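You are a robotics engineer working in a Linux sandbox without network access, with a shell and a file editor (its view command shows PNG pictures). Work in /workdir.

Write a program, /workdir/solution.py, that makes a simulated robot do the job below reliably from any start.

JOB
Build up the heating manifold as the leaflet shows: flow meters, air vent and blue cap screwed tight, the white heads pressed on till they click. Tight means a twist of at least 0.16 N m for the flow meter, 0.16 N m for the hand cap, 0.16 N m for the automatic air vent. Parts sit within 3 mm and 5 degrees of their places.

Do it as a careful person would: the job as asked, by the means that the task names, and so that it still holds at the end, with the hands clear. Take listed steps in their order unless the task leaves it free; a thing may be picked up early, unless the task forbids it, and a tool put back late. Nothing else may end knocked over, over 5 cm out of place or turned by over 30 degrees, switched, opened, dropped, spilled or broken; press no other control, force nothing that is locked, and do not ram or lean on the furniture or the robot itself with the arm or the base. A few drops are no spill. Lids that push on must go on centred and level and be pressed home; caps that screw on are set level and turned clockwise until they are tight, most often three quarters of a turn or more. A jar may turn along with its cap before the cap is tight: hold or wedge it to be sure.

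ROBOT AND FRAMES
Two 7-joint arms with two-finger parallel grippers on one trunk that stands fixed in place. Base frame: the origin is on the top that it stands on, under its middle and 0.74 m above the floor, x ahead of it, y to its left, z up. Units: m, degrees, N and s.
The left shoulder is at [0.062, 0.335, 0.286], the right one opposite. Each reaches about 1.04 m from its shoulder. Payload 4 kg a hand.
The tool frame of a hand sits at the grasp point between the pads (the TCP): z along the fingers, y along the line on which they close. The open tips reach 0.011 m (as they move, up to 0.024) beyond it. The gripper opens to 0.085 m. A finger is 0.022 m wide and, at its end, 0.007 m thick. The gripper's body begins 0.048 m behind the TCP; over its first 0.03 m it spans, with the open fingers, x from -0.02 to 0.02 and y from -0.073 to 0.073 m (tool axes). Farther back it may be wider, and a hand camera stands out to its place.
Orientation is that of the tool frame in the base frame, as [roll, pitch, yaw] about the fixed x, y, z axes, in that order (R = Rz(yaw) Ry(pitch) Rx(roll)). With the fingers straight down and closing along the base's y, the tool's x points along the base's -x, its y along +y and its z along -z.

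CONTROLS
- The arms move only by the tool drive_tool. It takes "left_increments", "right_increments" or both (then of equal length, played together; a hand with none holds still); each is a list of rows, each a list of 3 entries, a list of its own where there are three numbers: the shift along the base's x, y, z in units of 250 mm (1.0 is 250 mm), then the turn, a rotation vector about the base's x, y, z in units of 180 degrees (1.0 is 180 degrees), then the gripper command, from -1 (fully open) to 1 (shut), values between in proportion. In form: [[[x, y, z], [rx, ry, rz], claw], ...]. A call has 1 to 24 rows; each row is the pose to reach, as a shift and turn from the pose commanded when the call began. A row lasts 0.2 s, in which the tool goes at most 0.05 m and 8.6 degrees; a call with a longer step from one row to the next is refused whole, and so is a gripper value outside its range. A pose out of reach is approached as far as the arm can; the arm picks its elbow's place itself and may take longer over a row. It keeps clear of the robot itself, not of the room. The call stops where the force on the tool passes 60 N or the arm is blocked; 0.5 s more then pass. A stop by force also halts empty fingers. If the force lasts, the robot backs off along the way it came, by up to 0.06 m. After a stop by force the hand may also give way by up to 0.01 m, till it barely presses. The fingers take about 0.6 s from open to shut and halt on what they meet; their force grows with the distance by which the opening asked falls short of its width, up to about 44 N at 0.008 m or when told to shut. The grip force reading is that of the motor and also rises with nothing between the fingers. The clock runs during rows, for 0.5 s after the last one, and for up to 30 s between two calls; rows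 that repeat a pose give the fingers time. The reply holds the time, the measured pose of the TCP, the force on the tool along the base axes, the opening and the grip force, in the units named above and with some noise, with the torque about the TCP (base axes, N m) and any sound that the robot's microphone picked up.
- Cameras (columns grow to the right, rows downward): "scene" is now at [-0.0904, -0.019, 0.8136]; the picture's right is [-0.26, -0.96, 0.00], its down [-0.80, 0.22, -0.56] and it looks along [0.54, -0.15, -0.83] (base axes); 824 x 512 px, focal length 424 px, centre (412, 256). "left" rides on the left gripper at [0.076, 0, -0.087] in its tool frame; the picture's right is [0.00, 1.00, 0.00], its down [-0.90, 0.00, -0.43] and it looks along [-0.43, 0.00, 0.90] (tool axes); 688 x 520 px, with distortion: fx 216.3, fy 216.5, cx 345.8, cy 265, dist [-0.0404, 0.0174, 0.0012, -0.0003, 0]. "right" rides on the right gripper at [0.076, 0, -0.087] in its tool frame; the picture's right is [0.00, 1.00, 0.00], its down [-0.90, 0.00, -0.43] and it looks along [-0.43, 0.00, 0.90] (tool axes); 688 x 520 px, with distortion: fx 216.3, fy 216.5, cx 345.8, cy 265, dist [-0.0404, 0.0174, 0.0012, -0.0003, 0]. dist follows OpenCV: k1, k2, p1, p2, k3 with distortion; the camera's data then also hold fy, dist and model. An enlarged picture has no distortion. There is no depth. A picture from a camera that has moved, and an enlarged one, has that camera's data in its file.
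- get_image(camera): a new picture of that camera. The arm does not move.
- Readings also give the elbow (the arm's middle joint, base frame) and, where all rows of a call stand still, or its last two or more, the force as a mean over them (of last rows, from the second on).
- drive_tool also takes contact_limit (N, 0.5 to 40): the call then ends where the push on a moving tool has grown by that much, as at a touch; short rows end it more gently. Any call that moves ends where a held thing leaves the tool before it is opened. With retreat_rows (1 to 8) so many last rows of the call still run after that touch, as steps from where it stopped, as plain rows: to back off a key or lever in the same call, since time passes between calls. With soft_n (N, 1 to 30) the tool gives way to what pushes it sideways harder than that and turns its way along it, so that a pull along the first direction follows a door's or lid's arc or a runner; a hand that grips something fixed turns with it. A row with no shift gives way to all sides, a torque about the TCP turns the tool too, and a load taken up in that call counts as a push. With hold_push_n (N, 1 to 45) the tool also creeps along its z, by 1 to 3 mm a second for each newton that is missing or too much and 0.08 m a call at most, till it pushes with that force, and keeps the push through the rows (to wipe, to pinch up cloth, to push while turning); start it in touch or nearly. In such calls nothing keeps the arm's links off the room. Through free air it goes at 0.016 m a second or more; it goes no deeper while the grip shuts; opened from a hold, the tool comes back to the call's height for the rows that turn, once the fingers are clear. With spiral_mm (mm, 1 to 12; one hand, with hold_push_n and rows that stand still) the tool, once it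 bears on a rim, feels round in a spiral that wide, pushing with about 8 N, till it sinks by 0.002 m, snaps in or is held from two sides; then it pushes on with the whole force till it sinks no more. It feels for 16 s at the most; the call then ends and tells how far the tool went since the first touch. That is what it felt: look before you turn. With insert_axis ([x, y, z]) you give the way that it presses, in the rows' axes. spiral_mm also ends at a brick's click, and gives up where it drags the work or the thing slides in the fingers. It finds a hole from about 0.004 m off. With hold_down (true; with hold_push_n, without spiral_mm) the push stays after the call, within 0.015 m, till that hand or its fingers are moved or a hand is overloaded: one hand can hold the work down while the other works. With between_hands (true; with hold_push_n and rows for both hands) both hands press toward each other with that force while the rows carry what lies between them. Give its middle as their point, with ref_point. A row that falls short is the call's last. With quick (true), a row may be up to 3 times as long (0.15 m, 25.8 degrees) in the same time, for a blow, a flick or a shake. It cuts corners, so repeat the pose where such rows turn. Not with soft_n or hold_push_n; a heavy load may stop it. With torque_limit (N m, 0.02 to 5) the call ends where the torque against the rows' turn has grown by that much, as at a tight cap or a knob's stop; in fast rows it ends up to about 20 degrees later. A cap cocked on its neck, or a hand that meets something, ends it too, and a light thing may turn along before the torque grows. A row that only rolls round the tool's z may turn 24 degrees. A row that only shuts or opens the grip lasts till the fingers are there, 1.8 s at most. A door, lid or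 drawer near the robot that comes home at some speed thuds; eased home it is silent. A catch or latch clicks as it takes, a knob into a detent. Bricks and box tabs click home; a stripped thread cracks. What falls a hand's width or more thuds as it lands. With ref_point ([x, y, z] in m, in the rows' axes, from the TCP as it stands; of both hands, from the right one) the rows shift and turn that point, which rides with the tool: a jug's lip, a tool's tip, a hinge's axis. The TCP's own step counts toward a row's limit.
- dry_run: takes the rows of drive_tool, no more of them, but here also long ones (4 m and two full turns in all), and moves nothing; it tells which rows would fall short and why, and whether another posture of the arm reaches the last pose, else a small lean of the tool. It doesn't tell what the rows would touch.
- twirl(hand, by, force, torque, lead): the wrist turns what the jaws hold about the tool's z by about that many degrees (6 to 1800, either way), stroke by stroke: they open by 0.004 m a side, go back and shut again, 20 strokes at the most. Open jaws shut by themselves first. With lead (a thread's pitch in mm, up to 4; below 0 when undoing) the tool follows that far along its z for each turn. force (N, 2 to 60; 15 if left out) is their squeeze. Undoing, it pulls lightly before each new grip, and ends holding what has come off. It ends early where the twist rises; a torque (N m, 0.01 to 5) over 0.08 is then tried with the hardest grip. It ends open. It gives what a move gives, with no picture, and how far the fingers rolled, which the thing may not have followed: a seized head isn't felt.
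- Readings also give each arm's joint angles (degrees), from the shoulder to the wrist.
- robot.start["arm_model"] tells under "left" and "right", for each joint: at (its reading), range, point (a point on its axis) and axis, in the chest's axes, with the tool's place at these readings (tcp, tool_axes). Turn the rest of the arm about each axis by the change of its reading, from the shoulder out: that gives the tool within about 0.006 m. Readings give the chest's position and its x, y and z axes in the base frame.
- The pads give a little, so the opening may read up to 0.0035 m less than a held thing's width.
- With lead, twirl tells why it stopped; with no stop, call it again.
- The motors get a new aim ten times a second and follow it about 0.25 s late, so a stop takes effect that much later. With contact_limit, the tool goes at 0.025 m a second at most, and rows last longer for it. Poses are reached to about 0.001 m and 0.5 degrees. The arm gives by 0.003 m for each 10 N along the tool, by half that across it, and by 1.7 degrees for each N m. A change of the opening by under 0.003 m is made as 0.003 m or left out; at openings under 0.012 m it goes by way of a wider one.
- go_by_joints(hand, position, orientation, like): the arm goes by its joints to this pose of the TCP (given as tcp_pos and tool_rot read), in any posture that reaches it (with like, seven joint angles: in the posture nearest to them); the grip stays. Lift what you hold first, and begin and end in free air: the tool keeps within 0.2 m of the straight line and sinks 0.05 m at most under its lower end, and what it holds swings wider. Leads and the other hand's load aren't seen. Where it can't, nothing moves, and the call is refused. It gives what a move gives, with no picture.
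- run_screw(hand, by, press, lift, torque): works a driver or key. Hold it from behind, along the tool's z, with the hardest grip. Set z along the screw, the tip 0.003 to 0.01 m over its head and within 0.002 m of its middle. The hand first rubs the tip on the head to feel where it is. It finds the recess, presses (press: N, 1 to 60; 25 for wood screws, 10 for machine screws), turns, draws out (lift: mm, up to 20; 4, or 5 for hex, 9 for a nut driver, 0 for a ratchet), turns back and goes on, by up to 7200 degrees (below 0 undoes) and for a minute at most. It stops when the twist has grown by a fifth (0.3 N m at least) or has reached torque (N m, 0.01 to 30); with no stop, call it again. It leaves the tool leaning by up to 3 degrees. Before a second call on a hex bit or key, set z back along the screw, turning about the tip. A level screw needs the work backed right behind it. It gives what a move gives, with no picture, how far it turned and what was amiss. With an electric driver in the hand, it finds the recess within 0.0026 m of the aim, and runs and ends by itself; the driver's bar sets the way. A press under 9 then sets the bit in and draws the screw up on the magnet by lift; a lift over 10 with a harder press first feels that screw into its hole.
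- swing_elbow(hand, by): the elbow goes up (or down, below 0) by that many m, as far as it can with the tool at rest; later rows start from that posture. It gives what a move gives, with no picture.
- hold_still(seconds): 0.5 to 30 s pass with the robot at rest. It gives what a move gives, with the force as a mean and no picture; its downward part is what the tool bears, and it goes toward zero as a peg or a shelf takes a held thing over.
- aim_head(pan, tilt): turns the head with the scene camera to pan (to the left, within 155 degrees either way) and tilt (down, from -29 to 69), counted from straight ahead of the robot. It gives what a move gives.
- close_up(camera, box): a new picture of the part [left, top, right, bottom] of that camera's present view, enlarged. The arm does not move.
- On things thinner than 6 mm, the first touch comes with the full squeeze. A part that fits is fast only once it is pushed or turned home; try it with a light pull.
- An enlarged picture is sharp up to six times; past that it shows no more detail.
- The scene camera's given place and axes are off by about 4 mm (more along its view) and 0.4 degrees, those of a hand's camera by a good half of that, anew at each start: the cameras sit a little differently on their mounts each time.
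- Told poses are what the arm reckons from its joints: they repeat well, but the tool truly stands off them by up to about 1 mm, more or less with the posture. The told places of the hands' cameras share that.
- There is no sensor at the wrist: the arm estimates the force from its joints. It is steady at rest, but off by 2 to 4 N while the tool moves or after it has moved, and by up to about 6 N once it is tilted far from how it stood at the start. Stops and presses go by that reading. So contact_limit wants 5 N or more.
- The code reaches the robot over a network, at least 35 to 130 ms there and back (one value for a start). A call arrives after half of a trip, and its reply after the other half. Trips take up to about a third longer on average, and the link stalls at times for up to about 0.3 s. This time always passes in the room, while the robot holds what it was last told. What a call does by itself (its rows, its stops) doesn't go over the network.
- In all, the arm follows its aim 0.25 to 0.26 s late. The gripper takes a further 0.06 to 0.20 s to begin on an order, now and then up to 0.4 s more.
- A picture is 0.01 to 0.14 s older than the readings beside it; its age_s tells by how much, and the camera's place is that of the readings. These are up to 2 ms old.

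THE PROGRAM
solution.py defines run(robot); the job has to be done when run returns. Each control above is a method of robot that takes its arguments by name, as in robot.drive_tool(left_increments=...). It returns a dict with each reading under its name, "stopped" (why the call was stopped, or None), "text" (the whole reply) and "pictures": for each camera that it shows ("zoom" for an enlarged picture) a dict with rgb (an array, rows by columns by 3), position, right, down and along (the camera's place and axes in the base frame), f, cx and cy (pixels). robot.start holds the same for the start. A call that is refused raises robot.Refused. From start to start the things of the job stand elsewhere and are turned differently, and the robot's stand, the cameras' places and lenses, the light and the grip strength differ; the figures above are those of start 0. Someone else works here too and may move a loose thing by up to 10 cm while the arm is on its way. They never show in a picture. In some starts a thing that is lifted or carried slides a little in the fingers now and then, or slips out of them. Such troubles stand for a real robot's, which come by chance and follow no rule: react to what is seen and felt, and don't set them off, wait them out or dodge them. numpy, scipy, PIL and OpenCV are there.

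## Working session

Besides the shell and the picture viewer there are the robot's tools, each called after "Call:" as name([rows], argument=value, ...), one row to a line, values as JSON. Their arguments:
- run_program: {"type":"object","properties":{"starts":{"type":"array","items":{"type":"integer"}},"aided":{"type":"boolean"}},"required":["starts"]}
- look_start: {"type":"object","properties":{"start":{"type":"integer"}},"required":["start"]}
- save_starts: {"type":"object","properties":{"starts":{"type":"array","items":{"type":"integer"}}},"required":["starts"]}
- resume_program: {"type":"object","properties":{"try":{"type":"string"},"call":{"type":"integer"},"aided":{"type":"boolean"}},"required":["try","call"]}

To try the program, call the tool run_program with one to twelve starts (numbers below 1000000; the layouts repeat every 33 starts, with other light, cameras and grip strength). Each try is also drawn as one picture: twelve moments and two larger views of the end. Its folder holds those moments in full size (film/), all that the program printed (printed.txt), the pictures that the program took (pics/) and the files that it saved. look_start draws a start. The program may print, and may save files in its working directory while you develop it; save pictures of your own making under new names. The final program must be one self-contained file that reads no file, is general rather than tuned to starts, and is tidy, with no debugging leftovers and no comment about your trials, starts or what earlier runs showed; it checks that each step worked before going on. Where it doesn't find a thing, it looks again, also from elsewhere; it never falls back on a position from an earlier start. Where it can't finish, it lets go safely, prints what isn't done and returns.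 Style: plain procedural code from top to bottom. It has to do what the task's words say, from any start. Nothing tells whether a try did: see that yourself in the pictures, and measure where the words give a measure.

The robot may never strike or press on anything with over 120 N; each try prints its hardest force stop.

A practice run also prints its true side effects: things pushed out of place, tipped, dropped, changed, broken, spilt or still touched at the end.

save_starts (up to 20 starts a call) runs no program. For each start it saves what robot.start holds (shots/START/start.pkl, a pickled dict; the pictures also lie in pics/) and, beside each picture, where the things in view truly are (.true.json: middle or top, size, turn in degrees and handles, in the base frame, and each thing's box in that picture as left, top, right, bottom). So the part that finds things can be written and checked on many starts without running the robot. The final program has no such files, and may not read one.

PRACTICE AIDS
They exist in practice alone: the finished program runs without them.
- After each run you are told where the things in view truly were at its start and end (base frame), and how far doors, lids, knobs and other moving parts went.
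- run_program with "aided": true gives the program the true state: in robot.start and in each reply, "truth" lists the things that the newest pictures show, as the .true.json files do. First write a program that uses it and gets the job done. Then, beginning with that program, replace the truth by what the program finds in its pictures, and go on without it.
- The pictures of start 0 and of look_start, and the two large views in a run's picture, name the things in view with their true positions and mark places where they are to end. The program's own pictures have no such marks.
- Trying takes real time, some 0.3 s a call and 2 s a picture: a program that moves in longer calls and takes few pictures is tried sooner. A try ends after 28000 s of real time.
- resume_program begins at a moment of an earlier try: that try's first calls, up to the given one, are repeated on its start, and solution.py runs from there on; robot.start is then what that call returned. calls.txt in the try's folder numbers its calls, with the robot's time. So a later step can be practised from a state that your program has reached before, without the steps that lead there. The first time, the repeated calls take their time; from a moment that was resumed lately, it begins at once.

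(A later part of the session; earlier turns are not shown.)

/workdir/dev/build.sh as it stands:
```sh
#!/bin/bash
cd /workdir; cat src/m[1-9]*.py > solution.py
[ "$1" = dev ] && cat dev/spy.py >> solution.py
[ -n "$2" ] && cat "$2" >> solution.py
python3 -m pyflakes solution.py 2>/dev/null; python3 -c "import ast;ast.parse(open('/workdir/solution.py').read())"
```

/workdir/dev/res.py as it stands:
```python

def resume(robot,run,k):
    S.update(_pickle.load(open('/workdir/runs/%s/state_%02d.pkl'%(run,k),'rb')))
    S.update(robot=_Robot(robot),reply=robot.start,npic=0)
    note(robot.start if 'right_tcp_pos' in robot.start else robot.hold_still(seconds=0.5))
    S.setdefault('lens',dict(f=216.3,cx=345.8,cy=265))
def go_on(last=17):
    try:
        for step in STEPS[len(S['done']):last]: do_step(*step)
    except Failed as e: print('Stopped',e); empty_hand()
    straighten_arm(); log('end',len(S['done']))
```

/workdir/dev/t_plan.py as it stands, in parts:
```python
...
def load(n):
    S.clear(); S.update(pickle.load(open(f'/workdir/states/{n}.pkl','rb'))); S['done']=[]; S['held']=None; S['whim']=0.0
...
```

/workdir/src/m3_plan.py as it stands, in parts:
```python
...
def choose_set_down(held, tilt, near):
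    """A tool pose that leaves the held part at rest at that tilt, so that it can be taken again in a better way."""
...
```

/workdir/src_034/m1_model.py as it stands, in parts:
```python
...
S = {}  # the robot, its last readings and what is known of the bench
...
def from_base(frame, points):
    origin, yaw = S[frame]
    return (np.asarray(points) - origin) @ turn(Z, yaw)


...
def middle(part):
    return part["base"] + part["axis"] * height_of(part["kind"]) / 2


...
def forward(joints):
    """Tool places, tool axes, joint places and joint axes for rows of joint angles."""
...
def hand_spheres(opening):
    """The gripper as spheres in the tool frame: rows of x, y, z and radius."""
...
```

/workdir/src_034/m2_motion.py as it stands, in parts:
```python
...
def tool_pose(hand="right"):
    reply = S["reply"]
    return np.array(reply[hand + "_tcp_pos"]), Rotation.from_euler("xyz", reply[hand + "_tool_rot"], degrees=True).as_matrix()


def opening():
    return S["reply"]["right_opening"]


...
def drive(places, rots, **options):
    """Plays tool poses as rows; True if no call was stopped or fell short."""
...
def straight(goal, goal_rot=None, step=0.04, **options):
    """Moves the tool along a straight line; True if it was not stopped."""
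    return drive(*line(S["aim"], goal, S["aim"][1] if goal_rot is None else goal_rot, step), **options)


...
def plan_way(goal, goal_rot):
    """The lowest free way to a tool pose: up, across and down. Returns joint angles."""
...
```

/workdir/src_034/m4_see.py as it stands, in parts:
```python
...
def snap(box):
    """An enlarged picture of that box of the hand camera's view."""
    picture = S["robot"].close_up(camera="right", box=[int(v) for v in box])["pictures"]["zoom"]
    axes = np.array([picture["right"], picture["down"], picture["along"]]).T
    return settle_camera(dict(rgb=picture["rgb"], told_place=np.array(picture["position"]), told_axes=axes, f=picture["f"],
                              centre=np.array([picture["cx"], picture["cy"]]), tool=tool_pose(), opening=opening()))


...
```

```bash
cd /workdir && grep -n "== ('actuator head', 'blue', 3" -A48 runs/038_start15/log.txt | cut -c1-190 | head -50; grep -h "over port" runs/03[48]_start*/log.txt | grep -oE "\[.*\]" | tr -d '[]' | awk '{ if ($3>1.5||$3<-1.5||$1>2.2||$1<-2.2||$2>2.2||$2<-2.2) print }' | paste -sd'|'; grep -h "over port" runs/03[48]_start*/log.txt | wc -l
```

```text
290:1390.7 == ('actuator head', 'blue', 3) call 516
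291-1391.7 port blue 3 origin [ 567.4 -221.4    0. ] truth-est [0.6 0.5 0. ]
292-1393.1 look head@[-278.  138.] t90 -> head@[-278.  139.] t90 q1.01 s0.74 truth-est [0.4 0.9 0. ] tilt 90/90 pic 98
293-1393.1 grip then 90 w 38 cost 6.8 margin 19.1 gap 7 lean 0 call 520
294-1396.6    #523 drive contact=12 [ 621.8 -353.3   32.5] F [-2.0, -1.6, 3.6] w 0.0517  
295-1402.8 picked True w 0.0376
296-1406.7    #527 drive contact=6 [ 624.3 -368.8   32.5] F [-0.6, 1.5, 1.2] w 0.0376 touch 
297-1412.3 set head@[-278.  120.] t90
298-1413.5 look head@[-278.  120.] t90 -> head@[-278.  117.] t90 q1.02 s0.73 truth-est [0.3 0.7 0. ] tilt 90/90 pic 100
299-1413.5 grip then 0 w 38 cost 5.3 margin 14.1 gap 7 lean 40 call 531
300-1421.5    #535 drive contact=12 [ 616.8 -374.3   29.4] F [-0.3, 1.4, 0.1] w 0.0517  
301-1427.6 picked True w 0.0376
302-1436.6    #540 drive contact=6 [ 619.8 -379.6   30.3] F [-3.9, -0.1, -1.2] w 0.0376 touch 
303-1442.6 set head@[-278.  120.] t0
304-1446.4 look head@[-278.  120.] t0 -> head@[-278.  119.] t0 q1.01 s0.75 truth-est [0.5 0.2 0. ] tilt 0/0 pic 102
305-1446.4 grip then None w 38 cost 0.0 margin 32.1 gap 7 lean 0 call 544
306-1448.3    #547 drive contact=12 [ 621.1 -370.8   43.9] F [0.4, 1.0, 0.7] w 0.0517  
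307-1453.8 picked True w 0.0373
308-1453.8    #550 drive  [ 629.4 -293.8  163.8] F [-1.8, -1.8, 0.9] w 0.0 stopped in row 4 (right hand): the held thing left the tool; the commanded pose is now the 
309-1455.1 FAILED the actuator head slipped out call 550 pic 103
310-1459.5 port blue 3 origin [ 567.6 -221.5    0. ] truth-est [0.4 0.6 0. ]
311-1463.4    #558 drive contact=7 [ 625.1 -261.9  136.8] F [-1.9, 0.9, 1.1] w 0.0  
312-1467.1 felt ('actuator head', 'blue', 3) [-8.1 -8.1]
313-1484.1 survey 2 of 2 thermometer@[-102.  278.] t0; head@[-81.  21.] t90
314-1491.5 port blue 3 origin [ 567.5 -221.4    0. ] truth-est [0.5 0.5 0. ]
315-1494.0 look head@[-81.  21.] t90 -> head@[-81.  22.] t90 q1.02 s0.74 truth-est [ 0.2 -0.4  0. ] tilt 90/90 pic 114
316-1494.0 grip then 90 w 38 cost 8.1 margin 10.4 gap 7 lean 16 call 579
317-1498.8    #582 drive contact=12 [ 814.2 -468.9   30.9] F [0.1, 1.0, 1.1] w 0.0517  
318-1504.5 picked True w 0.0376
319-1508.3    #586 drive contact=6 [ 639.8 -402.2   31.3] F [-1.6, 0.2, 5.4] w 0.0376  
320-1514.4 set head@[-263.   90.] t90
321-1515.8 look head@[-263.   90.] t90 -> head@[-262.   91.] t90 q1.00 s0.72 truth-est [0.3 0.5 0. ] tilt 90/90 pic 116
322-1515.8 grip then 0 w 38 cost 6.0 margin 10.9 gap 7 lean 40 call 591
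323-1519.3    #594 drive contact=12 [ 633.  -394.4   29.2] F [-0.5, 4.0, 0.6] w 0.0517  
324-1524.9 picked True w 0.0376
325-1534.0    #599 drive contact=6 [ 635.3 -393.6   32.1] F [-2.3, 0.7, 0.3] w 0.0376 touch 
326-1536.6    #600 drive contact=6 [ 634.8 -394.6   31.8] F [-1.8, 3.7, 0.4] w 0.0376 touch 
327-1540.4 set head@[-263.  105.] t0
328-1543.4 look head@[-263.  105.] t0 -> head@[-264.  104.] t0 q1.00 s0.77 truth-est [0.3 0.5 0. ] tilt 0/0 pic 118
329-1543.4 grip then None w 38 cost 0.2 margin 32.1 gap 7 lean 0 call 604
330-1545.6    #607 drive contact=12 [ 636.6 -385.1   45.3] F [-1.7, 0.2, 1.8] w 0.0517  
331-1551.7 FAILED the actuator head slipped out call 609 pic 119
332-1551.7    #610 drive  [ 635.5 -386.2   72.2] F [-0.1, 1.6, 3.1] w 0.0 stopped in row 1 (right hand): the held thing left the tool; the commanded pose is now the 
333-1568.9 survey 2 of 2 head@[-254.  105.] t0; thermometer@[-102.  278.] t0
334-1578.1 port blue 3 origin [ 567.6 -221.4    0. ] truth-est [0.4 0.5 0. ]
335-1579.7 look head@[-254.  105.] t0 -> head@[-254.  105.] t0 q1.00 s0.77 truth-est [-0.3  0.4  0. ] tilt 0/0 pic 129
336-1579.7 grip then None w 38 cost 0.3 margin 32.1 gap 7 lean 0 call 631
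337-1581.8    #634 drive contact=12 [ 645.3 -384.2   44.8] F [-1.5, 0.0, 2.9] w 0.0524  
338-1587.7 picked True w 0.0373
-0.8 -1.  -2.5|-1.4 -1.8 -2.1|-1.  -0.9 -2. |0.7 0.1 3.5
226
```

```bash
cd /workdir && sed -n '344,356p' runs/038_start2/calls.txt | paste -sd' '; cat > dev/x_pull.py <<'EOF'
exec(open('/workdir/dev/res.py').read())
def run(robot):
    resume(robot,'038_start12',4)
    S['width']=0.0
    def show(tag): print(tag,(tool_pose()[0]*1e3).round(1),S['reply']['right_ft_force'],opening(),S['reply']['stopped'])
    show('start')
    for i in range(14):
        drive([S['aim'][0]+0.001*Z]*3,[S['aim'][1]]*3); show(i)
    snap((0,0,688,516)); print([(t['name'],t['centre'],t['tilt']) for t in S['truth'] if 'manifold'==t['name'][-8:] or 'meter' in t['name']])
EOF
dev/build.sh dev dev/x_pull.py
```

```text
344 936.4 s drive_tool 345 938.3 s drive_tool 346 939.3 s drive_tool 347 945.2 s drive_tool 348 948.2 s drive_tool 349 950.0 s drive_tool 350 957.8 s go_by_joints 351 962.5 s drive_tool 352 964.3 s drive_tool 353 972.1 s go_by_joints 354 976.7 s drive_tool 355 978.5 s drive_tool 356 982.3 s drive_tool
```

Call:
resume_program(try="038_start12", call=193, aided=true)

```text
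start 12: the program ran to its end; ended at 488 s after 15 calls; force stops 0; side effects: floor meter2 is still touched; picture: runs/039_start12/film.png
truly, at the start (base frame, m): heating manifold middle [0.524, -0.12, 0.053], turned 0.0 degrees; seat bush middle [0.34, -0.189, 0.009], turned -68.0 degrees; lock ring middle [0.348, -0.306, 0.006], turned -135.0 degrees; valve insert middle [0.522, -0.237, 0.011], turned 33.0 degrees; seat bush middle [0.319, -0.373, 0.009], turned 60.0 degrees; lock ring middle [0.646, -0.309, 0.006], turned -180.0 degrees; valve insert middle [0.701, -0.093, 0.011], turned -176.0 degrees; seat bush middle [0.268, -0.241, 0.009], turned 12.0 degrees; lock ring middle [0.282, -0.316, 0.006], turned -11.0 degrees; valve insert middle [0.457, -0.337, 0.011], turned -40.0 degrees; dial thermometer middle [0.799, -0.201, 0.016], turned -80.0 degrees; flow meter middle [0.534, -0.321, 0.013], turned -101.0 degrees; flow meter middle [0.338, -0.085, 0.013], turned -2.0 degrees; flow meter middle [0.276, -0.15, 0.013], turned 91.0 degrees; actuator head middle [0.434, -0.265, 0.019], turned 174.0 degrees; actuator head middle [0.662, -0.373, 0.019], turned 52.0 degrees
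truly, at the end (base frame, m): heating manifold middle [0.522, -0.121, 0.053], turned 1.0 degrees; seat bush middle [0.458, -0.082, 0.098], turned -71.0 degrees; lock ring middle [0.348, -0.306, 0.006], turned -135.0 degrees; valve insert middle [0.522, -0.237, 0.011], turned 33.0 degrees; seat bush middle [0.516, -0.081, 0.098], turned 67.0 degrees; lock ring middle [0.646, -0.309, 0.006], turned -180.0 degrees; valve insert middle [0.701, -0.093, 0.011], turned -176.0 degrees; seat bush middle [0.574, -0.08, 0.098], turned -3.0 degrees; lock ring middle [0.282, -0.316, 0.006], turned -11.0 degrees; valve insert middle [0.457, -0.337, 0.011], turned -40.0 degrees; dial thermometer middle [0.799, -0.201, 0.016], turned -80.0 degrees; flow meter middle [0.457, -0.082, 0.126], turned -64.0 degrees; flow meter middle [0.338, -0.085, 0.013], turned -2.0 degrees; flow meter middle [0.515, -0.081, 0.13], turned 140.0 degrees; actuator head middle [0.434, -0.265, 0.019], turned 174.0 degrees; actuator head middle [0.662, -0.373, 0.019], turned 52.0 degrees
start [518.1 -79.8 125.9] [-1.4, 0.0, 8.2] 0.0296 None
0 [518.1 -79.8 125.9] [-1.5, 0.9, 6.6] 0.0296 None
1 [518.1 -79.8 125.9] [0.0, 1.1, 4.1] 0.0296 None
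2 [518.1 -79.8 125.9] [1.0, 1.1, 2.5] 0.0296 None
3 [518.1 -79.8 125.9] [1.4, 1.8, 1.2] 0.0296 None
4 [518.1 -79.8 125.9] [2.1, 2.0, -0.7] 0.0296 None
5 [518.1 -79.7 125.9] [2.6, 2.3, -2.4] 0.0296 None
6 [518.1 -79.7 125.9] [3.1, 2.6, -4.1] 0.0296 None
7 [518.1 -79.7 125.9] [3.7, 2.9, -5.9] 0.0296 None
8 [518.1 -79.8 125.9] [4.5, 3.3, -7.8] 0.0296 None
9 [518.1 -79.8 125.9] [5.1, 3.6, -9.5] 0.0296 None
10 [517.4 -80.  126. ] [3.9, 3.0, -10.6] 0.0296 None
11 [516.9 -80.2 126.1] [3.1, 3.0, -11.9] 0.0296 None
12 [516.3 -80.5 126. ] [2.7, 2.1, -13.5] 0.0296 None
13 [515.7 -80.7 126. ] [2.0, 1.6, -15.2] 0.0296 None
[('heating manifold', [0.522, -0.121, 0.053], 0), ('dial thermometer', [0.799, -0.201, 0.016], 0), ('flow meter', [0.457, -0.082, 0.126], 0), ('flow meter', [0.338, -0.085, 0.013], 101), ('flow meter', [0.515, -0.081, 0.13], 0)]
```

```bash
cd /workdir; cat > dev/x_tr.py <<'EOF'
exec(open('/workdir/dev/res.py').read())
def run(robot):
    resume(robot,'038_start2',9)
    f=open('/workdir/runs/038_start2/snaps.pkl','rb')
    while True:
        s=_pickle.load(f)
        if s['n']==70: break
    S.update(s['S']); S['whim']=0.0
    print(S['held'],tool_pose()[0],S['reply']['right_joint angles'])
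    spot=choose_set_down(S['held'],0,tool_pose()[0])
    goal,goal_rot=spot['place']+0.025*Z,spot['rot']
    path=plan_way(goal,goal_rot); print(len(path),path[0],path[-1])
    places,rots=forward(path[1:])[:2]; places[-1],rots[-1]=goal,goal_rot
    for first in range(0,len(places),24):
        ok=drive(places[first:first+24],rots[first:first+24]); p,r=tool_pose(); i=min(first+23,len(places)-1)
        print(ok,(p-places[i])*1e3,np.degrees(Rotation.from_matrix(r@rots[i].T).as_rotvec()),S['reply']['right_joint angles'],path[i+1],S['reply']['right_ft_force'],[l for l in S['reply']['text'].split('\n') if not l.startswith(('time','left','right_','chest','head','truth'))])
    for k in range(2):
        ok=straight(goal,goal_rot); p,r=tool_pose()
        print(ok,(p-goal)*1e3,np.degrees(Rotation.from_matrix(r@goal_rot.T).as_rotvec()),S['reply']['right_joint angles'],S['reply']['right_ft_force'])
EOF
dev/build.sh dev dev/x_tr.py
```

```text
(no output)
```

Call:
resume_program(try="038_start2", call=346, aided=true)

```text
start 2: the program crashed; ended at 940 s after 1 calls; force stops 0; side effects: floor vent is still touched; picture: runs/040_start2/film.png
truly, at the start (base frame, m): heating manifold middle [0.474, -0.22, 0.053], turned 0.0 degrees; seat bush middle [0.68, -0.431, 0.009], turned 160.0 degrees; lock ring middle [0.331, -0.448, 0.006], turned -144.0 degrees; valve insert middle [0.588, -0.374, 0.011], turned -68.0 degrees; seat bush middle [0.384, -0.34, 0.009], turned 99.0 degrees; lock ring middle [0.25, -0.439, 0.006], turned -4.0 degrees; valve insert middle [0.338, -0.397, 0.011], turned -97.0 degrees; seat bush middle [0.516, -0.417, 0.009], turned -116.0 degrees; lock ring middle [0.228, -0.284, 0.006], turned -33.0 degrees; valve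 insert middle [0.763, -0.26, 0.011], turned -31.0 degrees; dial thermometer middle [0.766, -0.345, 0.016], turned 108.0 degrees; flow meter middle [0.24, -0.336, 0.013], turned 175.0 degrees; flow meter middle [0.434, -0.424, 0.013], turned -124.0 degrees; flow meter middle [0.28, -0.199, 0.013], turned 44.0 degrees; actuator head middle [0.501, -0.36, 0.019], turned -170.0 degrees; actuator head middle [0.65, -0.322, 0.019], turned -1.0 degrees
truly, at the end (base frame, m): heating manifold middle [0.474, -0.22, 0.053], turned 0.0 degrees; seat bush middle [0.468, -0.18, 0.098], turned 166.0 degrees; lock ring middle [0.41, -0.18, 0.123], turned -145.0 degrees; valve insert middle [0.588, -0.374, 0.011], turned -68.0 degrees; seat bush middle [0.526, -0.18, 0.098], turned 108.0 degrees; lock ring middle [0.468, -0.179, 0.123], turned 12.0 degrees; valve insert middle [0.338, -0.397, 0.011], turned -97.0 degrees; seat bush middle [0.41, -0.18, 0.098], turned -110.0 degrees; lock ring middle [0.526, -0.179, 0.123], turned -30.0 degrees; valve insert middle [0.763, -0.26, 0.011], turned -31.0 degrees; dial thermometer middle [0.766, -0.345, 0.016], turned 108.0 degrees; flow meter middle [0.526, -0.18, 0.126], turned -80.0 degrees; flow meter middle [0.41, -0.18, 0.126], turned -51.0 degrees; flow meter middle [0.468, -0.18, 0.126], turned -71.0 degrees; actuator head middle [0.501, -0.36, 0.019], turned -170.0 degrees; actuator head middle [0.65, -0.322, 0.019], turned -1.0 degrees
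{'kind': 'air vent', 'base': array([-0., -0.,  0.]), 'axis': array([ 0.9,  0. , -0.3]), 'width': 0.034, 'set_down_tilt': 0, 'moves': 0} [ 0.6 -0.2  0.1] [5.1, 59.5, 11.3, 61.2, -32.4, 72.9, -84.4]
37 [  0.1  59.5   0.   60.8 -22.8  70.3 -89.7] [-30.5  73.6   0.   64.9 -61.8  87.8 141.6]
Traceback (most recent call last):
  File "solution.py", line 1806, in run
    ok=drive(places[first:first+24],rots[first:first+24]); p,r=tool_pose(); i=min(first+23,len(places)-1)
  File "solution.py", line 376, in drive
    reply = S["robot"].drive_tool(right_increments=rows_for(S["aim"], *some, claw_for(S["width"])), **options)
  File "solution.py", line 1739, in call
    try: rep=getattr(s.r,name)(**kw)
             ~~~~~~~~~~~~~~~~~^^^^^^
Refused: row 1 steps farther than a row can; nothing moved
```

```bash
cd /workdir && sed -i "s/S.update(s\['S'\]); S\['whim'\]=0.0/S.update(s['S']); S['whim']=0.0; note(S['reply'])/" dev/x_tr.py && dev/build.sh dev dev/x_tr.py
```

```text
(no output)
```

Call:
resume_program(try="038_start2", call=346, aided=true)

```text
start 2: the program ran to its end; ended at 950 s after 4 calls; force stops 0; side effects: floor vent is still touched; picture: runs/041_start2/film.png
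truly, at the start (base frame, m): heating manifold middle [0.474, -0.22, 0.053], turned 0.0 degrees; seat bush middle [0.68, -0.431, 0.009], turned 160.0 degrees; lock ring middle [0.331, -0.448, 0.006], turned -144.0 degrees; valve insert middle [0.588, -0.374, 0.011], turned -68.0 degrees; seat bush middle [0.384, -0.34, 0.009], turned 99.0 degrees; lock ring middle [0.25, -0.439, 0.006], turned -4.0 degrees; valve insert middle [0.338, -0.397, 0.011], turned -97.0 degrees; seat bush middle [0.516, -0.417, 0.009], turned -116.0 degrees; lock ring middle [0.228, -0.284, 0.006], turned -33.0 degrees; valve insert middle [0.763, -0.26, 0.011], turned -31.0 degrees; dial thermometer middle [0.766, -0.345, 0.016], turned 108.0 degrees; flow meter middle [0.24, -0.336, 0.013], turned 175.0 degrees; flow meter middle [0.434, -0.424, 0.013], turned -124.0 degrees; flow meter middle [0.28, -0.199, 0.013], turned 44.0 degrees; actuator head middle [0.501, -0.36, 0.019], turned -170.0 degrees; actuator head middle [0.65, -0.322, 0.019], turned -1.0 degrees
truly, at the end (base frame, m): heating manifold middle [0.474, -0.22, 0.053], turned 0.0 degrees; lock ring middle [0.41, -0.18, 0.123], turned -145.0 degrees; valve insert middle [0.588, -0.374, 0.011], turned -68.0 degrees; lock ring middle [0.468, -0.179, 0.123], turned 12.0 degrees; valve insert middle [0.338, -0.397, 0.011], turned -97.0 degrees; lock ring middle [0.526, -0.179, 0.123], turned -30.0 degrees; valve insert middle [0.763, -0.26, 0.011], turned -31.0 degrees; dial thermometer middle [0.766, -0.345, 0.016], turned 108.0 degrees; flow meter middle [0.526, -0.18, 0.126], turned -80.0 degrees; flow meter middle [0.41, -0.18, 0.126], turned -51.0 degrees; flow meter middle [0.468, -0.18, 0.126], turned -71.0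 degrees; actuator head middle [0.501, -0.36, 0.019], turned -170.0 degrees; actuator head middle [0.677, -0.202, 0.019], turned -92.0 degrees; hand cap middle [0.764, -0.438, 0.014], turned 150.0 degrees; automatic air vent middle [0.641, -0.349, 0.038], turned -86.0 degrees; electric cross screwdriver middle [0.243, 0.391, 0.159], turned 180.0 degrees
truly, parts that move: way bar (green end pushed in: it drives in; red: o slides from -5 (shut) to 5 (open) mm: 5 at the start, 5 to 5 on the way, 5 at the end
{'kind': 'air vent', 'base': array([-0., -0.,  0.]), 'axis': array([ 0.9,  0. , -0.3]), 'width': 0.034, 'set_down_tilt': 0, 'moves': 0} [ 0.6 -0.2  0.1] [5.1, 59.5, 11.3, 61.2, -32.4, 72.9, -84.4]
37 [  0.1  59.5   0.   60.8 -22.8  70.3 -89.7] [-30.5  73.6   0.   64.9 -61.8  87.8 141.6]
True [-0.3 -0.7 -0.5] [ 0.1  0.3 -0.5] [-26.5, 65.8, -20.7, 56.3, -29.5, 84.4, 36.8] [-18.2  64.    0.   56.4 -45.7  90.9  45. ] [-1.8, 1.9, 1.0] ["right joints allow a turn about the tool's z of: [230.0, -180.0]"]
True [-0.1  1.1  9.5] [ 1.2 -0.3  0.4] [-48.2, 81.4, -42.4, 63.4, -24.3, 71.6, 122.7] [-30.5  73.6   0.   64.9 -61.8  87.8 141.6] [-7.0, 3.4, 17.5] ["right joints allow a turn about the tool's z of: [320.0, -90.0]"]
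True [-0.4  2.3  9.4] [ 1.1 -0.4  0.1] [-48.4, 81.4, -42.5, 64.1, -24.5, 70.8, 123.0] [-9.1, 4.1, 31.7]
True [  0.4  -4.8 -17.8] [-2.5  0.5 -0.4] [-47.7, 81.6, -40.7, 63.8, -23.0, 68.7, 123.0] [-2.7, 0.4, 0.5]
```

```bash
cd /workdir && ls runs/041_start2/film; cat > /tmp/a.py <<'EOF'
import pickle,numpy as np,sys
src=''.join(open('/workdir/src/'+f).read() for f in sorted(__import__('os').listdir('/workdir/src')) if f.endswith('.py'))
exec(src)
np.set_printoptions(precision=0,suppress=True,linewidth=200)
S.update(pickle.load(open('/workdir/runs/038_start2/state_09.pkl','rb')))
for j in ([-48.2, 81.4, -42.4, 63.4, -24.3, 71.6, 122.7],[-30.5,73.6,0.,64.9,-61.8,87.8,141.6]):
    p,r,pl,ax=forward(j)
    print(p*1e3, (r[0].T*100)); print(pl[0]*1e3); print(from_base('bench',pl[0])*1e3)
    sp=hand_spheres(0.034); P=p+sp[:,:3]@r[0].T
    d=P[:,2]-sp[:,3]; print('lowest',sp[d.argmin()]*1e3,d.min()*1e3)
print(S['bench'],[(p['kind'],(middle(p)*1e3).round()) for p in S['loose']])
EOF
python3 /tmp/a.py
```

```text
00_938s.png
01_938s.png
02_938s.png
03_938s.png
04_938s.png
05_938s.png
06_950s.png
07_950s.png
08_950s.png
09_950s.png
10_950s.png
11_950s.png
[[ 638. -353.   74.]] [[  5.  32.  95.]
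 [ 99. -17.   0.]
 [ 16.  93. -32.]]
[[  60. -330.  158.]
 [  56. -334.  286.]
 [ 190. -493.  317.]
 [ 331. -644.  353.]
 [ 503. -641.  235.]
 [ 589. -641.  173.]
 [ 616. -485.  119.]]
[[-740.  158.  158.]
 [-744.  155.  286.]
 [-610.   -5.  317.]
 [-468. -156.  353.]
 [-296. -153.  235.]
 [-210. -153.  173.]
 [-183.    3.  119.]]
lowest [-42.  -6. -95.  16.] 48.55853426564156
[[ 639. -353.   64.]] [[  6.  34.  94.]
 [ 98. -17.   0.]
 [ 16.  93. -34.]]
[[  60. -330.  158.]
 [  57. -335.  286.]
 [ 228. -443.  345.]
 [ 405. -540.  405.]
 [ 527. -604.  249.]
 [ 588. -640.  169.]
 [ 615. -485.  112.]]
[[-740.  158.  158.]
 [-742.  154.  286.]
 [-572.   46.  345.]
 [-395.  -51.  405.]
 [-272. -116.  249.]
 [-212. -152.  169.]
 [-184.    3.  112.]]
lowest [-42.  -6. -95.  16.] 40.82219358330383
(array([ 1., -0.,  0.]), np.float64(0.01424131451757224)) [('air vent', array([ 646., -206.,   17.])), ('thermometer', array([ 766., -344.,   16.])), ('valve insert', array([ 764., -260.,   11.])), ('hand cap', array([ 734., -429.,   14.])), ('valve insert', array([ 588., -374.,   11.])), ('actuator head', array([ 501., -360.,   19.])), ('valve insert', array([ 338., -397.,   11.]))]
```

View /workdir/runs/041_start2/film.png

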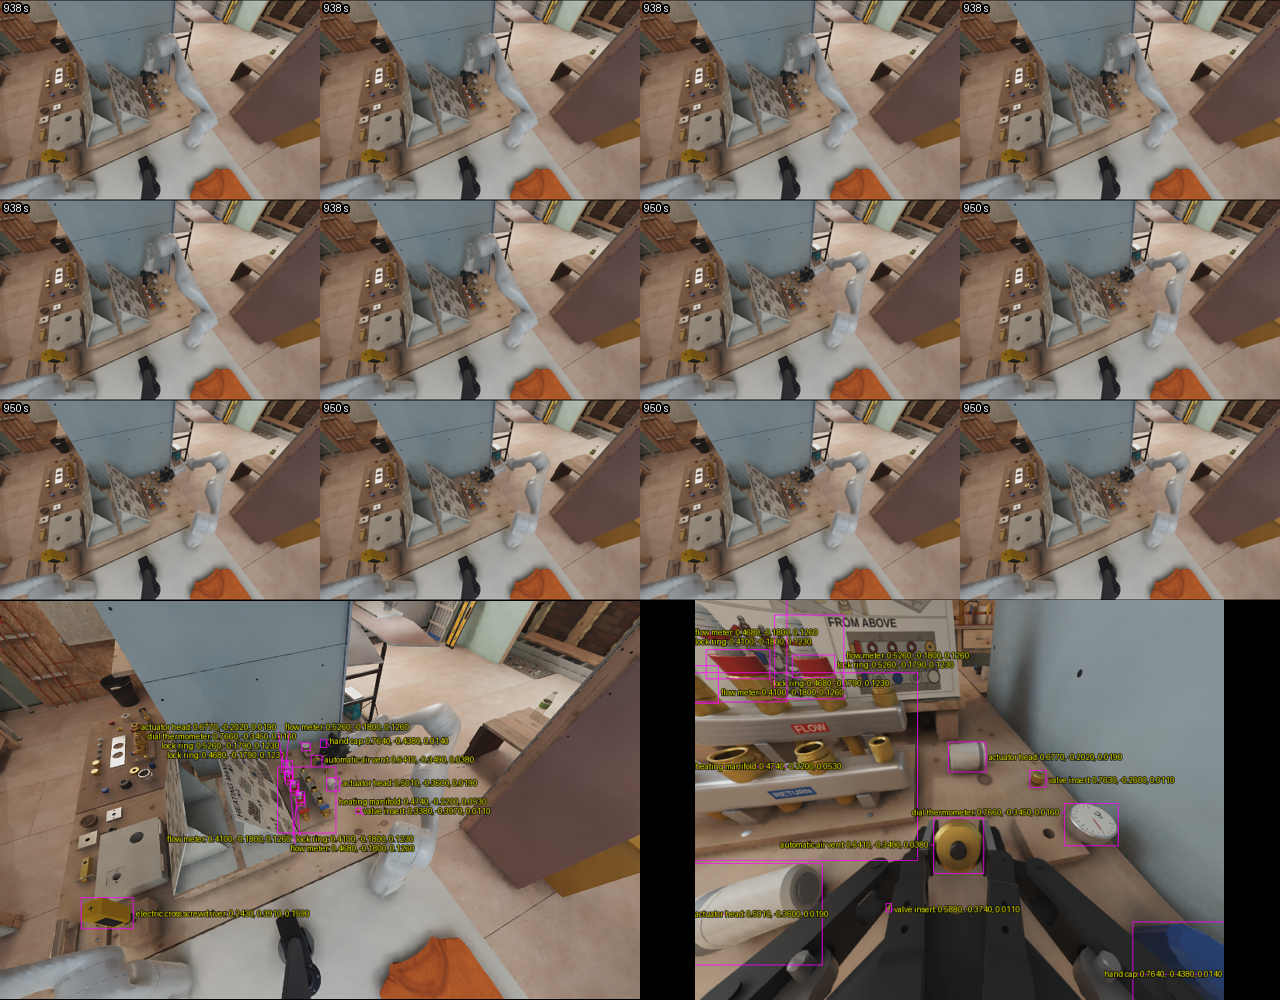

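```bash
cd /workdir && grep -h "survey" runs/038_start2/log.txt | cut -c1-520; grep -h "survey" runs/03[48]_start*/log.txt | awk '{print $3"/"$5}' | paste -sd' '; cat > /tmp/a.py <<'EOF'
import pickle,numpy as np,sys
f=open('/workdir/runs/038_start2/snaps.pkl','rb'); prev=None
while True:
    try: s=pickle.load(f)
    except EOFError: break
    cur=[(p['kind'][-4:],tuple((p['base'][:2]*1e3).round().astype(int).tolist())) for p in s['S']['loose'] if p['kind'] in('actuator head','hand cap')]
    tr=[(t['name'][-4:],t['centre'][:2]) for t in s['S']['truth'] if t['name'] in('actuator head','hand cap')]
    if cur!=prev: print(s['n'],s['by'][-4:-2],cur,tr)
    prev=cur
    if s['n']>72: break
EOF
python3 /tmp/a.py
```

```text
  55.8 survey 17 of 17 head@[-299.  129.] t90; head@[-149.  167.] t90; meter@[-366.   65.] t101; meter@[-559.  153.] t101; vent@[-154.  282.] t90; thermometer@[-33. 144.] t0; ring@[-469.   42.] t0; cap@[-65.  59.] t0; ring@[-550.   51.] t0; bush@[-284.   72.] t0; insert@[-461.   92.] t0; insert@[-211.  115.] t0; ring@[-571.  205.] t0; bush@[-416.  150.] t0; meter@[-520.  290.] t101; insert@[-36. 228.] t0; bush@[-120.   58.] t0
 998.2 survey 7 of 8 head@[-299.  129.] t90; head@[-143.  158.] t90; thermometer@[-33. 144.] t0; cap@[-36.  52.] t0; insert@[-461.   92.] t0; insert@[-211.  115.] t0; insert@[-36. 229.] t0
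16/17 17/17 17/17 17/17 17/17 17/17 7/7 17/17 17/17 15/15 17/17 15/13 15/13 15/13 15/13 15/13 15/13 17/17 2/2 2/2 2/2 17/17 2/2 2/2 17/17 7/8 17/17 17/17 7/7 17/17
1 ['run', 'get_bearings'] [] [('head', [0.501, -0.36]), ('head', [0.65, -0.322])]
15 ['measure_port', 'snap_points'] [('head', (477, -363)), ('head', (674, -322)), (' cap', (734, -429))] [('head', [0.501, -0.36]), ('head', [0.65, -0.322])]
17 ['still_there', 'snap_points'] [('head', (674, -322)), (' cap', (734, -429)), ('head', (477, -364))] [('head', [0.501, -0.36]), ('head', [0.65, -0.322])]
21 ['still_there', 'snap_points'] [('head', (477, -364)), (' cap', (734, -429))] [('head', [0.501, -0.36]), ('head', [0.65, -0.322])]
25 ['still_there', 'snap_points'] [(' cap', (734, -429)), ('head', (477, -363))] [('head', [0.501, -0.36]), ('head', [0.65, -0.322])]
33 ['still_there', 'snap_points'] [(' cap', (734, -429)), ('head', (477, -364))] [('head', [0.501, -0.36]), ('head', [0.65, -0.322])]
```

```bash
cd /workdir && cat src/m5_parts.py
```

```text
# ---------------------------------------------------------------- colours

# Lightness, redness and yellowness (differences of log RGB) relative to the bench's wood, and their spreads.
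SHADES = [
    (WOOD, (0.0, 0.0, 0.0), (0.2, 0.025, 0.025)),
    (WOOD, (-0.45, 0.05, 0.01), (0.28, 0.06, 0.04)),
    (WHITE, (0.22, -0.13, -0.11), (0.22, 0.035, 0.03)),
    (GREY, (-0.25, -0.10, -0.09), (0.2, 0.04, 0.035)),
    (BLACK, (-0.92, -0.07, -0.1), (0.25, 0.05, 0.05)),
    (BRASS, (-0.4, 0.11, 0.48), (0.35, 0.09, 0.11)),
    (BRASS, (0.1, 0.0, 0.25), (0.35, 0.06, 0.09)),
    (RED, (-0.65, 0.75, -0.03), (0.3, 0.2, 0.06)),
    (BLUE, (-0.5, -0.5, -0.62), (0.35, 0.13, 0.13)),
]
# How well a colour that is seen (columns) agrees with the one that is expected (rows).
# The last column weighs how much lighter the pixel is than its surroundings.
AGREEMENT = np.array([
    [0, 0, 0, 0, 0, 0, 0, 0],
    [-0.6, 1, 0.8, -0.3, -0.6, -0.3, -1, 0.8],
    [-0.5, 0.8, 1, 0.3, -0.6, -0.6, -1, -1.5],
    [-0.6, -1, 0.2, 0.6, -0.8, -0.8, -0.8, -2],
    [-0.7, 0, -0.2, -0.2, 1, -0.6, -1, 0],
    [-0.6, -0.3, -0.3, -0.3, -0.6, 1, -1, 0],
    [-0.8, -0.6, -0.4, -0.2, -1, -1, 1, 0],
    [0.3, 0.6, 0.8, 0.8, -0.6, -0.6, 0.8, -2.5],
], np.float32)


def shades_of(picture):
    red, green, blue = cv2.split(np.log(cv2.GaussianBlur(picture["rgb"].astype(np.float32), (0, 0), 0.8) + 10))
    return cv2.merge([(red + green + blue) / 3, red - green, green - blue])


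def learn_wood(picture, mask):
    """Takes the usual shade of the marked pixels for that of the bench's wood."""
    S["wood"] = np.median(shades_of(picture)[mask], 0)


def read_colours(picture, wood=None):
    """Adds to the picture how likely each colour is at each pixel. wood marks pixels that are mostly bare wood."""
    shades = shades_of(picture)
    samples = np.zeros((0, 3)) if wood is None else shades[wood][::7]
    samples = samples[np.abs(samples - S["wood"])[:, 1:].max(1) < 0.06]
    shades -= np.median(samples, 0) if len(samples) > 300 else S["wood"]
    chances = np.zeros((HOLLOW,) + shades.shape[:2], np.float32)
    for colour, mean, spread in SHADES:
        square = sum(((shades[..., i] - mean[i]) / spread[i]) ** 2 for i in range(3))
        chances[colour] += 1 / (float(np.prod(spread)) * (1 + square / 7) ** 5)
    picture["chances"], picture["shades"] = chances / chances.sum(0), shades
    return picture


def sharp_edges(shades, scale):
    """Edges that are sharper than a shadow's, as complex numbers: strength up to 1, twice the normal's angle."""
    def slopes(blur):
        smooth = cv2.GaussianBlur(shades * np.float32([1, 2.5, 2.5]), (0, 0), blur)
        gx, gy = cv2.Sobel(smooth, -1, 1, 0) / 8, cv2.Sobel(smooth, -1, 0, 1) / 8
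        return np.sum((gx + 1j * gy) ** 2, -1), np.sqrt(np.sum(gx ** 2 + gy ** 2, -1))

    blur = max(0.5, 0.25 * scale)
    (direction, fine), (_, coarse) = slopes(blur), slopes(3 * blur + 1)
    step = np.maximum(fine - coarse, 0) * (2.5 * blur + 2)
    return direction / (np.abs(direction) + 1e-9) * step / (step + 0.08)


# ---------------------------------------------------------------- drawing what is expected

CIRCLE = np.array([(np.cos(t), np.sin(t)) for t in np.radians(np.arange(0, 360, 15))])


def outline(pixels):
    return cv2.convexHull(np.round(np.clip(pixels, -30000, 30000) * 16).astype(np.int32))


def fill(canvas, pixels, value):
    cv2.fillConvexPoly(canvas, outline(pixels), value, shift=4)


def fill_hull(canvas, picture, points, value):
    points = points[(points - picture["place"]) @ picture["axes"][:, 2] > 0.02]
    if len(points):
        fill(canvas, project(picture, points), value)


def draw_part(canvas, picture, part):
    """Paints the colours that a part should show in that picture."""
    stack = KINDS[part["kind"]]["stack"]
    sizes = np.array(stack)[:, :3] * MM
    circle = CIRCLE @ across_axis(part["axis"])
    centres = part["base"] + sizes[:, :2, None, None] * part["axis"]
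    pixels = project(picture, centres + sizes[:, 2, None, None, None] * circle)
    eye = (picture["place"] - part["base"]) @ part["axis"]
    below = [i for i in range(len(stack)) if sizes[i, 1] <= eye]
    above = [i for i in range(len(stack)) if sizes[i, 0] >= eye]
    level = [i for i in range(len(stack)) if sizes[i, 0] < eye < sizes[i, 1]]
    for i in below + above[::-1] + level:
        fill(canvas, pixels[i].reshape(-1, 2), stack[i][3])
    if "hole" in KINDS[part["kind"]]:
        ends = project(picture, centres[0] + KINDS[part["kind"]]["hole"] * MM * circle).astype(np.float32)
        area, through = cv2.intersectConvexConvex(cv2.convexHull(ends[0]), cv2.convexHull(ends[1]))
        if area > 1:
            fill(canvas, through, WOOD)


def box_points(frame, box, margin=0):
    x0, x1, y0, y1, z0, z1 = np.array(box) + margin * np.array([-1, 1, -1, 1, 0, 1])
    return to_base(frame, np.array(grid(np.linspace(x0, x1, 7), np.linspace(y0, y1, 7), [z0, z1], 0))[:, :3] * MM)


def hand_mask(picture):
    """Marks the pixels that the fingers hide."""
    canvas = np.zeros(picture["rgb"].shape[:2], np.uint8)
    spheres, (place, rot) = hand_spheres(picture["opening"]), picture["tool"]
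    for side in (1, -1):
        own = spheres[(spheres[:, 1] * side >= 0) & (spheres[:, 3] < 0.01)]
        for piece in (own[own[:, 2] > -0.035], own[own[:, 3] > 0]):
            points = piece[:, None, :3] + (piece[:, None, 3:] + 0.0015) * np.array([X, -X, Y, -Y, Z, -Z])
            fill_hull(canvas, picture, place + points.reshape(-1, 3) @ rot.T, 1)
    return canvas > 0


def bench_mask(picture):
    """Marks the pixels that show the open bench, where loose parts can be told from the rest."""
    canvas = np.zeros(picture["rgb"].shape[:2], np.uint8)
    fill_hull(canvas, picture, box_points("bench", (-BENCH_LENGTH / MM, 0, 0, 480, 0, 0), -2), 1)
    near, far, foot, top = LEAFLET
    leaflet = np.array([(x, *edge) for x in (near, far) for edge in np.linspace(foot, top, 7)]) * MM
    hole = np.reshape(BENCH_BOXES[1], (3, 2)).mean(1)[:2]
    shapes = [box_points("bench", box, 2) for box in BENCH_BOXES[2:] + [(*np.repeat(hole, 2) + [-5, 5, -5, 5], 16, 16)]]
    shapes += [box_points("manifold", box, 3) for box in MANIFOLD_BOXES[1:]] + [to_base("bench", leaflet)]
    collar = 0.016 * CIRCLE @ [X, Y]
    shapes += [np.vstack([port(bar, n) + collar, port(bar, n) + collar - 0.022 * Z]) for bar in BAR_Y for n in (1, 2, 3, 4)]
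    for part in fitted_parts() + valves() + ([in_base(S["held"], *picture["tool"])] if S["held"] else []):
        shapes.append(middle(part) + 1.15 * (part_points(part) - middle(part)))
    for points in shapes:
        fill_hull(canvas, picture, points, 0)
    return (canvas > 0) & ~hand_mask(picture)


def cut_out(picture, shown, centre, radius):
    """The piece of a picture around a point, ready for scoring; None if hardly anything is shown there."""
    depth = (centre - picture["place"]) @ picture["axes"][:, 2]
    if depth < 0.04:
        return None
    scale = float(picture["f"] / depth * MM)
    aside = np.linalg.norm(centre - picture["place"]) / depth
    pixel, half = project(picture, centre), radius / MM * scale * aside
    (left, top), (right, bottom) = np.clip([pixel - half, pixel + half], 0, shown.shape[::-1]).astype(int)
    shown = shown[top:bottom, left:right]
    if shown.sum() < 60 * scale ** 2:
        return None
    shades = picture["shades"][top:bottom, left:right]
    lighter = np.clip(shades[..., 0] - cv2.GaussianBlur(shades[..., 0], (0, 0), 4 * scale), -0.3, 0.3)
    seen = np.concatenate([picture["chances"][:, top:bottom, left:right], lighter[None]]) * shown
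    return dict(place=picture["place"], axes=picture["axes"], f=picture["f"], centre=picture["centre"] - (left, top),
                shown=shown, inner=cv2.erode(np.uint8(shown), np.ones((3, 3)), borderValue=0) > 0, scale=scale,
                rewards=np.tensordot(AGREEMENT, seen, 1) / scale ** 2, edges=sharp_edges(shades, scale),
                index=np.arange(shown.size).reshape(shown.shape))


def drawn(view, parts):
    canvas = np.zeros(view["shown"].shape, np.uint8)
    for part in parts:
        draw_part(canvas, view, part)
    return canvas


def evidence(view, parts):
    """In mm2, the area that agrees with those parts less that which does not, and all the area of them that is shown.
    In mm, the length of their outline that lies on sharp edges, and all the length that is shown."""
    canvas = drawn(view, parts)
    sharp = length = 0.0
    for contour in cv2.findContours(canvas, cv2.RETR_LIST, cv2.CHAIN_APPROX_NONE)[0]:
        x, y = contour[:, 0].T
        around = np.arange(len(x))
        tangent = (x + 1j * y).take(around + 3, mode="wrap") - (x + 1j * y).take(around - 3, mode="wrap")
        counted = view["inner"][y, x]
        sharp -= np.sum((view["edges"][y, x] * np.exp(-2j * np.angle(tangent))).real[counted])
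        length += counted.sum()
    agreeing = view["rewards"].take(canvas * np.intp(canvas.size) + view["index"]).sum()
    area = np.count_nonzero(canvas * view["shown"]) / view["scale"] ** 2
    return np.array([agreeing, area, sharp / view["scale"], length / view["scale"]])


def score(views, *parts):
    return sum(evidence(view, parts) @ (1, 0, 6, -2) for view in views)


def agreement(views, parts):
    """How well the colours agree with those parts, and how sharp their outline is: 1 at best."""
    agreeing, area, sharp, length = sum(evidence(view, parts) for view in views)
    return agreeing / max(area, 1), sharp / max(length, 1)


def shown_share(view, part):
    """The share of a part that the view shows."""
    canvas = np.zeros(view["shown"].shape, np.uint8)
    pixels = project(view, part_points(part))
    fill(canvas, pixels, 1)
    return np.count_nonzero(canvas * view["shown"]) / (cv2.contourArea(outline(pixels)) / 256)


def climb(rate, start, steps, finest=0.125):
    """Hill climbing along each entry in turn, with shrinking steps. Returns the best entries and their rate."""
    best, top, size = np.array(start, float), rate(np.array(start, float)), 1.0
    while size >= finest:
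        before = top
        for step in np.diag(steps)[np.array(steps) != 0] * size:
            for tried in (best + step, best - step):
                value = rate(tried)
                if value > top:
                    best, top = tried, value
                    break
        size /= 2 if top == before else 1
    return best, top


# ---------------------------------------------------------------- finding the loose parts

BLOB_KINDS = {(BLACK,): ["seat bush"], (BRASS,): ["flow meter", "air vent", "valve insert"], (RED,): ["lock ring"],
              (BLUE,): ["hand cap"], (WHITE, GREY): ["actuator head", "thermometer"]}


def blobs(picture, colours, shown, height, least):
    """The middles, at that height, of the patches of those colours that cover at least so many mm2."""
    mask = ((picture["chances"][list(colours)].sum(0) > 0.4) & shown).astype(np.uint8)
    if BLACK in colours:  # unlike a shadow, a black part is darker than what lies around it
        size = int(0.026 * picture["f"] / (picture["place"][2] - height))
        mask &= cv2.morphologyEx(picture["shades"][..., 0], cv2.MORPH_BLACKHAT, np.ones((size, size), np.uint8)) > 0.3
    _, _, stats, middles = cv2.connectedComponentsWithStats(cv2.morphologyEx(mask, cv2.MORPH_OPEN, np.ones((2, 2))))
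    points = unproject(picture, middles[1:], height)
    scale = picture["f"] / ((points - picture["place"]) @ picture["axes"][:, 2]) * MM
    return points[stats[1:, cv2.CC_STAT_AREA] > least * scale ** 2]


def guesses_at(picture, seed, kinds):
    """For each of the kinds and each way of resting, the part that fits the picture best near the seed."""
    view = cut_out(picture, picture["bench"], seed, 0.062)
    if view is None:
        return []
    shrink = min(1.0, 0.9 / view["scale"])
    reach = int(24 * view["scale"] * shrink)
    rewards = [cv2.resize(r, None, fx=shrink, fy=shrink, interpolation=cv2.INTER_AREA) / shrink ** 2 for r in view["rewards"]]
    small = dict(view, f=view["f"] * shrink, centre=(view["centre"] + 0.5) * shrink - 0.5, shown=rewards[0])
    rewards = [np.pad(r, reach) for r in rewards]
    guesses = []
    for kind in kinds:
        for tilt in KINDS[kind]["rests"]:
            found = []
            for heading in np.arange(0, 360, 15.0) if tilt % 180 else [0.0]:
                part = resting(kind, seed, tilt, heading, floor_height(seed))
                canvas = drawn(small, [part])
                table = sum((cv2.matchTemplate(rewards[c], np.float32(canvas == c), cv2.TM_CCORR) for c in np.unique(canvas)[1:]),
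                            np.zeros((2 * reach + 1,) * 2, np.float32))
                covers_seed = np.zeros(table.shape, np.uint8)
                fill(covers_seed, reach + project(small, seed) - project(small, part_points(part)), 1)
                _, value, _, peak = cv2.minMaxLoc(table, covers_seed)
                place = unproject(small, project(small, middle(part)) + peak - reach, middle(part)[2])
                found.append(dict(kind=kind, tilt=tilt, pose=np.r_[place[:2], heading], score=value))
            guesses.append(max(found, key=lambda g: g["score"]))
            opposite = [g for g in found if abs((g["pose"][2] - guesses[-1]["pose"][2]) % 360 - 180) < 20]
            guesses += [max(opposite, key=lambda g: g["score"])] if opposite else []
    best = max(g["score"] for g in guesses)
    return [g for g in guesses if g["score"] > max(0.75 * best, 40)]


def fit_guess(pictures, guess):
    """The part of that guess, fitted to the pictures, with its score and the share of it that agrees."""
    kind, tilt, floor = guess["kind"], guess["tilt"], floor_height(guess["pose"])

    def posed(pose):
        return resting(kind, pose, tilt, pose[2], floor)

    views = [cut_out(picture, picture["bench"], middle(posed(guess["pose"])), 0.042) for picture in pictures]
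    views = [view for view in views if view is not None]
    if not any(shown_share(view, posed(guess["pose"])) > 0.55 for view in views):
        return None
    pose, value = climb(lambda pose: score(views, posed(pose)), guess["pose"], [0.0016, 0.0016, 6 if tilt % 180 else 0], 0.06)
    colours, sharp = agreement(views, [posed(pose)])
    usual = 1.0 if tilt in KINDS[kind]["rests"][:2] else 0.93
    return dict(posed(pose), score=value * usual, quality=colours, sharp=sharp) if colours > 0.3 and sharp > 0.33 else None


def overlap(a, b):
    """Whether two parts would have to reach well into each other."""
    if np.linalg.norm(middle(a) - middle(b)) > 0.06:
        return False
    for one, other in ((a, b), (b, a)):
        core = middle(one) + 0.7 * (np.vstack([part_points(one), middle(one)]) - middle(one))
        if any(cylinder_distance(core, other["base"], other["axis"], low * MM, high * MM, radius * MM).min() < 0
               for low, high, radius, _ in KINDS[other["kind"]]["stack"]):
            return True
    return False


def is_shown(picture, part):
    view = cut_out(picture, picture["bench"], middle(part), 0.042)
    return view is not None and shown_share(view, part) > 0.7


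def renew_parts(pictures):
    """Finds the loose parts in the pictures; they replace those that were known where the pictures show the bench."""
    guesses = []
    for picture in pictures:
        picture["bench"] = bench_mask(picture)
        read_colours(picture, picture["bench"])
        for colours, kinds in BLOB_KINDS.items():
            for seed in blobs(picture, colours, picture["bench"], 0.015, 250 if WHITE in colours else 60):
                guesses += guesses_at(picture, seed, kinds)
    distinct = []
    for g in sorted(guesses, key=lambda g: -g["score"]):
        if not any((g["kind"], g["tilt"]) == (d["kind"], d["tilt"]) and np.linalg.norm(g["pose"][:2] - d["pose"][:2]) < 0.006
                   and abs((g["pose"][2] - d["pose"][2] + 180) % 360 - 180) < 35 for d in distinct):
            distinct.append(g)
    found = [part for part in (fit_guess(pictures, g) for g in distinct) if part]
    parts = [part for part in S["loose"] if not any(is_shown(picture, part) for picture in pictures)]
    for part in sorted(found, key=lambda p: -p["score"]):
        if not any(overlap(part, other) for other in parts):
            parts.append(part)
    S["loose"] = parts
```

```bash
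cd /workdir && cat dev/rp.py; cp $(ls -v runs/038_start2/pics/*_zoom.png | sed -n 20p) /tmp/m.png
```

```text
# replay helpers: load a run's picture (ordinal n) with the state at step k
import pickle,sys,time,glob,json,os,re
for m in sorted(glob.glob('/workdir/src/m[1-9]*.py')): exec(open(m).read())
np.set_printoptions(precision=2,suppress=True,linewidth=200)
def files(run): return sorted(glob.glob(f'/workdir/runs/{run}/pics/*_zoom.png'),key=lambda f:int(os.path.basename(f).split('_')[0]))
def state(run,k):
    S.clear(); S.update(pickle.load(open(f'/workdir/runs/{run}/state_{k:02d}.pkl','rb')))
def pic(run,n,w=0.03):
    f=files(run)[n-1]; j=json.load(open(f[:-4]+'.json'))
    axes=np.array([j['right'],j['down'],j['along']]).T; rot=axes@CAMERA_AXES.T
    return settle_camera(dict(rgb=cv2.imread(f)[...,::-1].copy(),told_place=np.array(j['position']),told_axes=axes,f=j['f'],centre=np.array([j['cx'],j['cy']]),tool=(np.array(j['position'])-rot@CAMERA_PLACE,rot),opening=w))
PAL=np.array([(90,130,170),(255,255,255),(128,128,128),(0,0,0),(0,200,255),(0,0,255),(255,0,0)],np.float32)
def cmap(p): return np.uint8(np.tensordot(p['chances'],PAL,(0,0)))
def tile(ims,cols):
    H=max(i.shape[0] for i in ims);W=max(i.shape[1] for i in ims)
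    ims=[cv2.copyMakeBorder(np.ascontiguousarray(i),0,H-i.shape[0]+2,0,W-i.shape[1]+2,0) for i in ims]
    while len(ims)%cols: ims.append(ims[0]*0)
    return np.vstack([np.hstack(ims[i:i+cols]) for i in range(0,len(ims),cols)])
```

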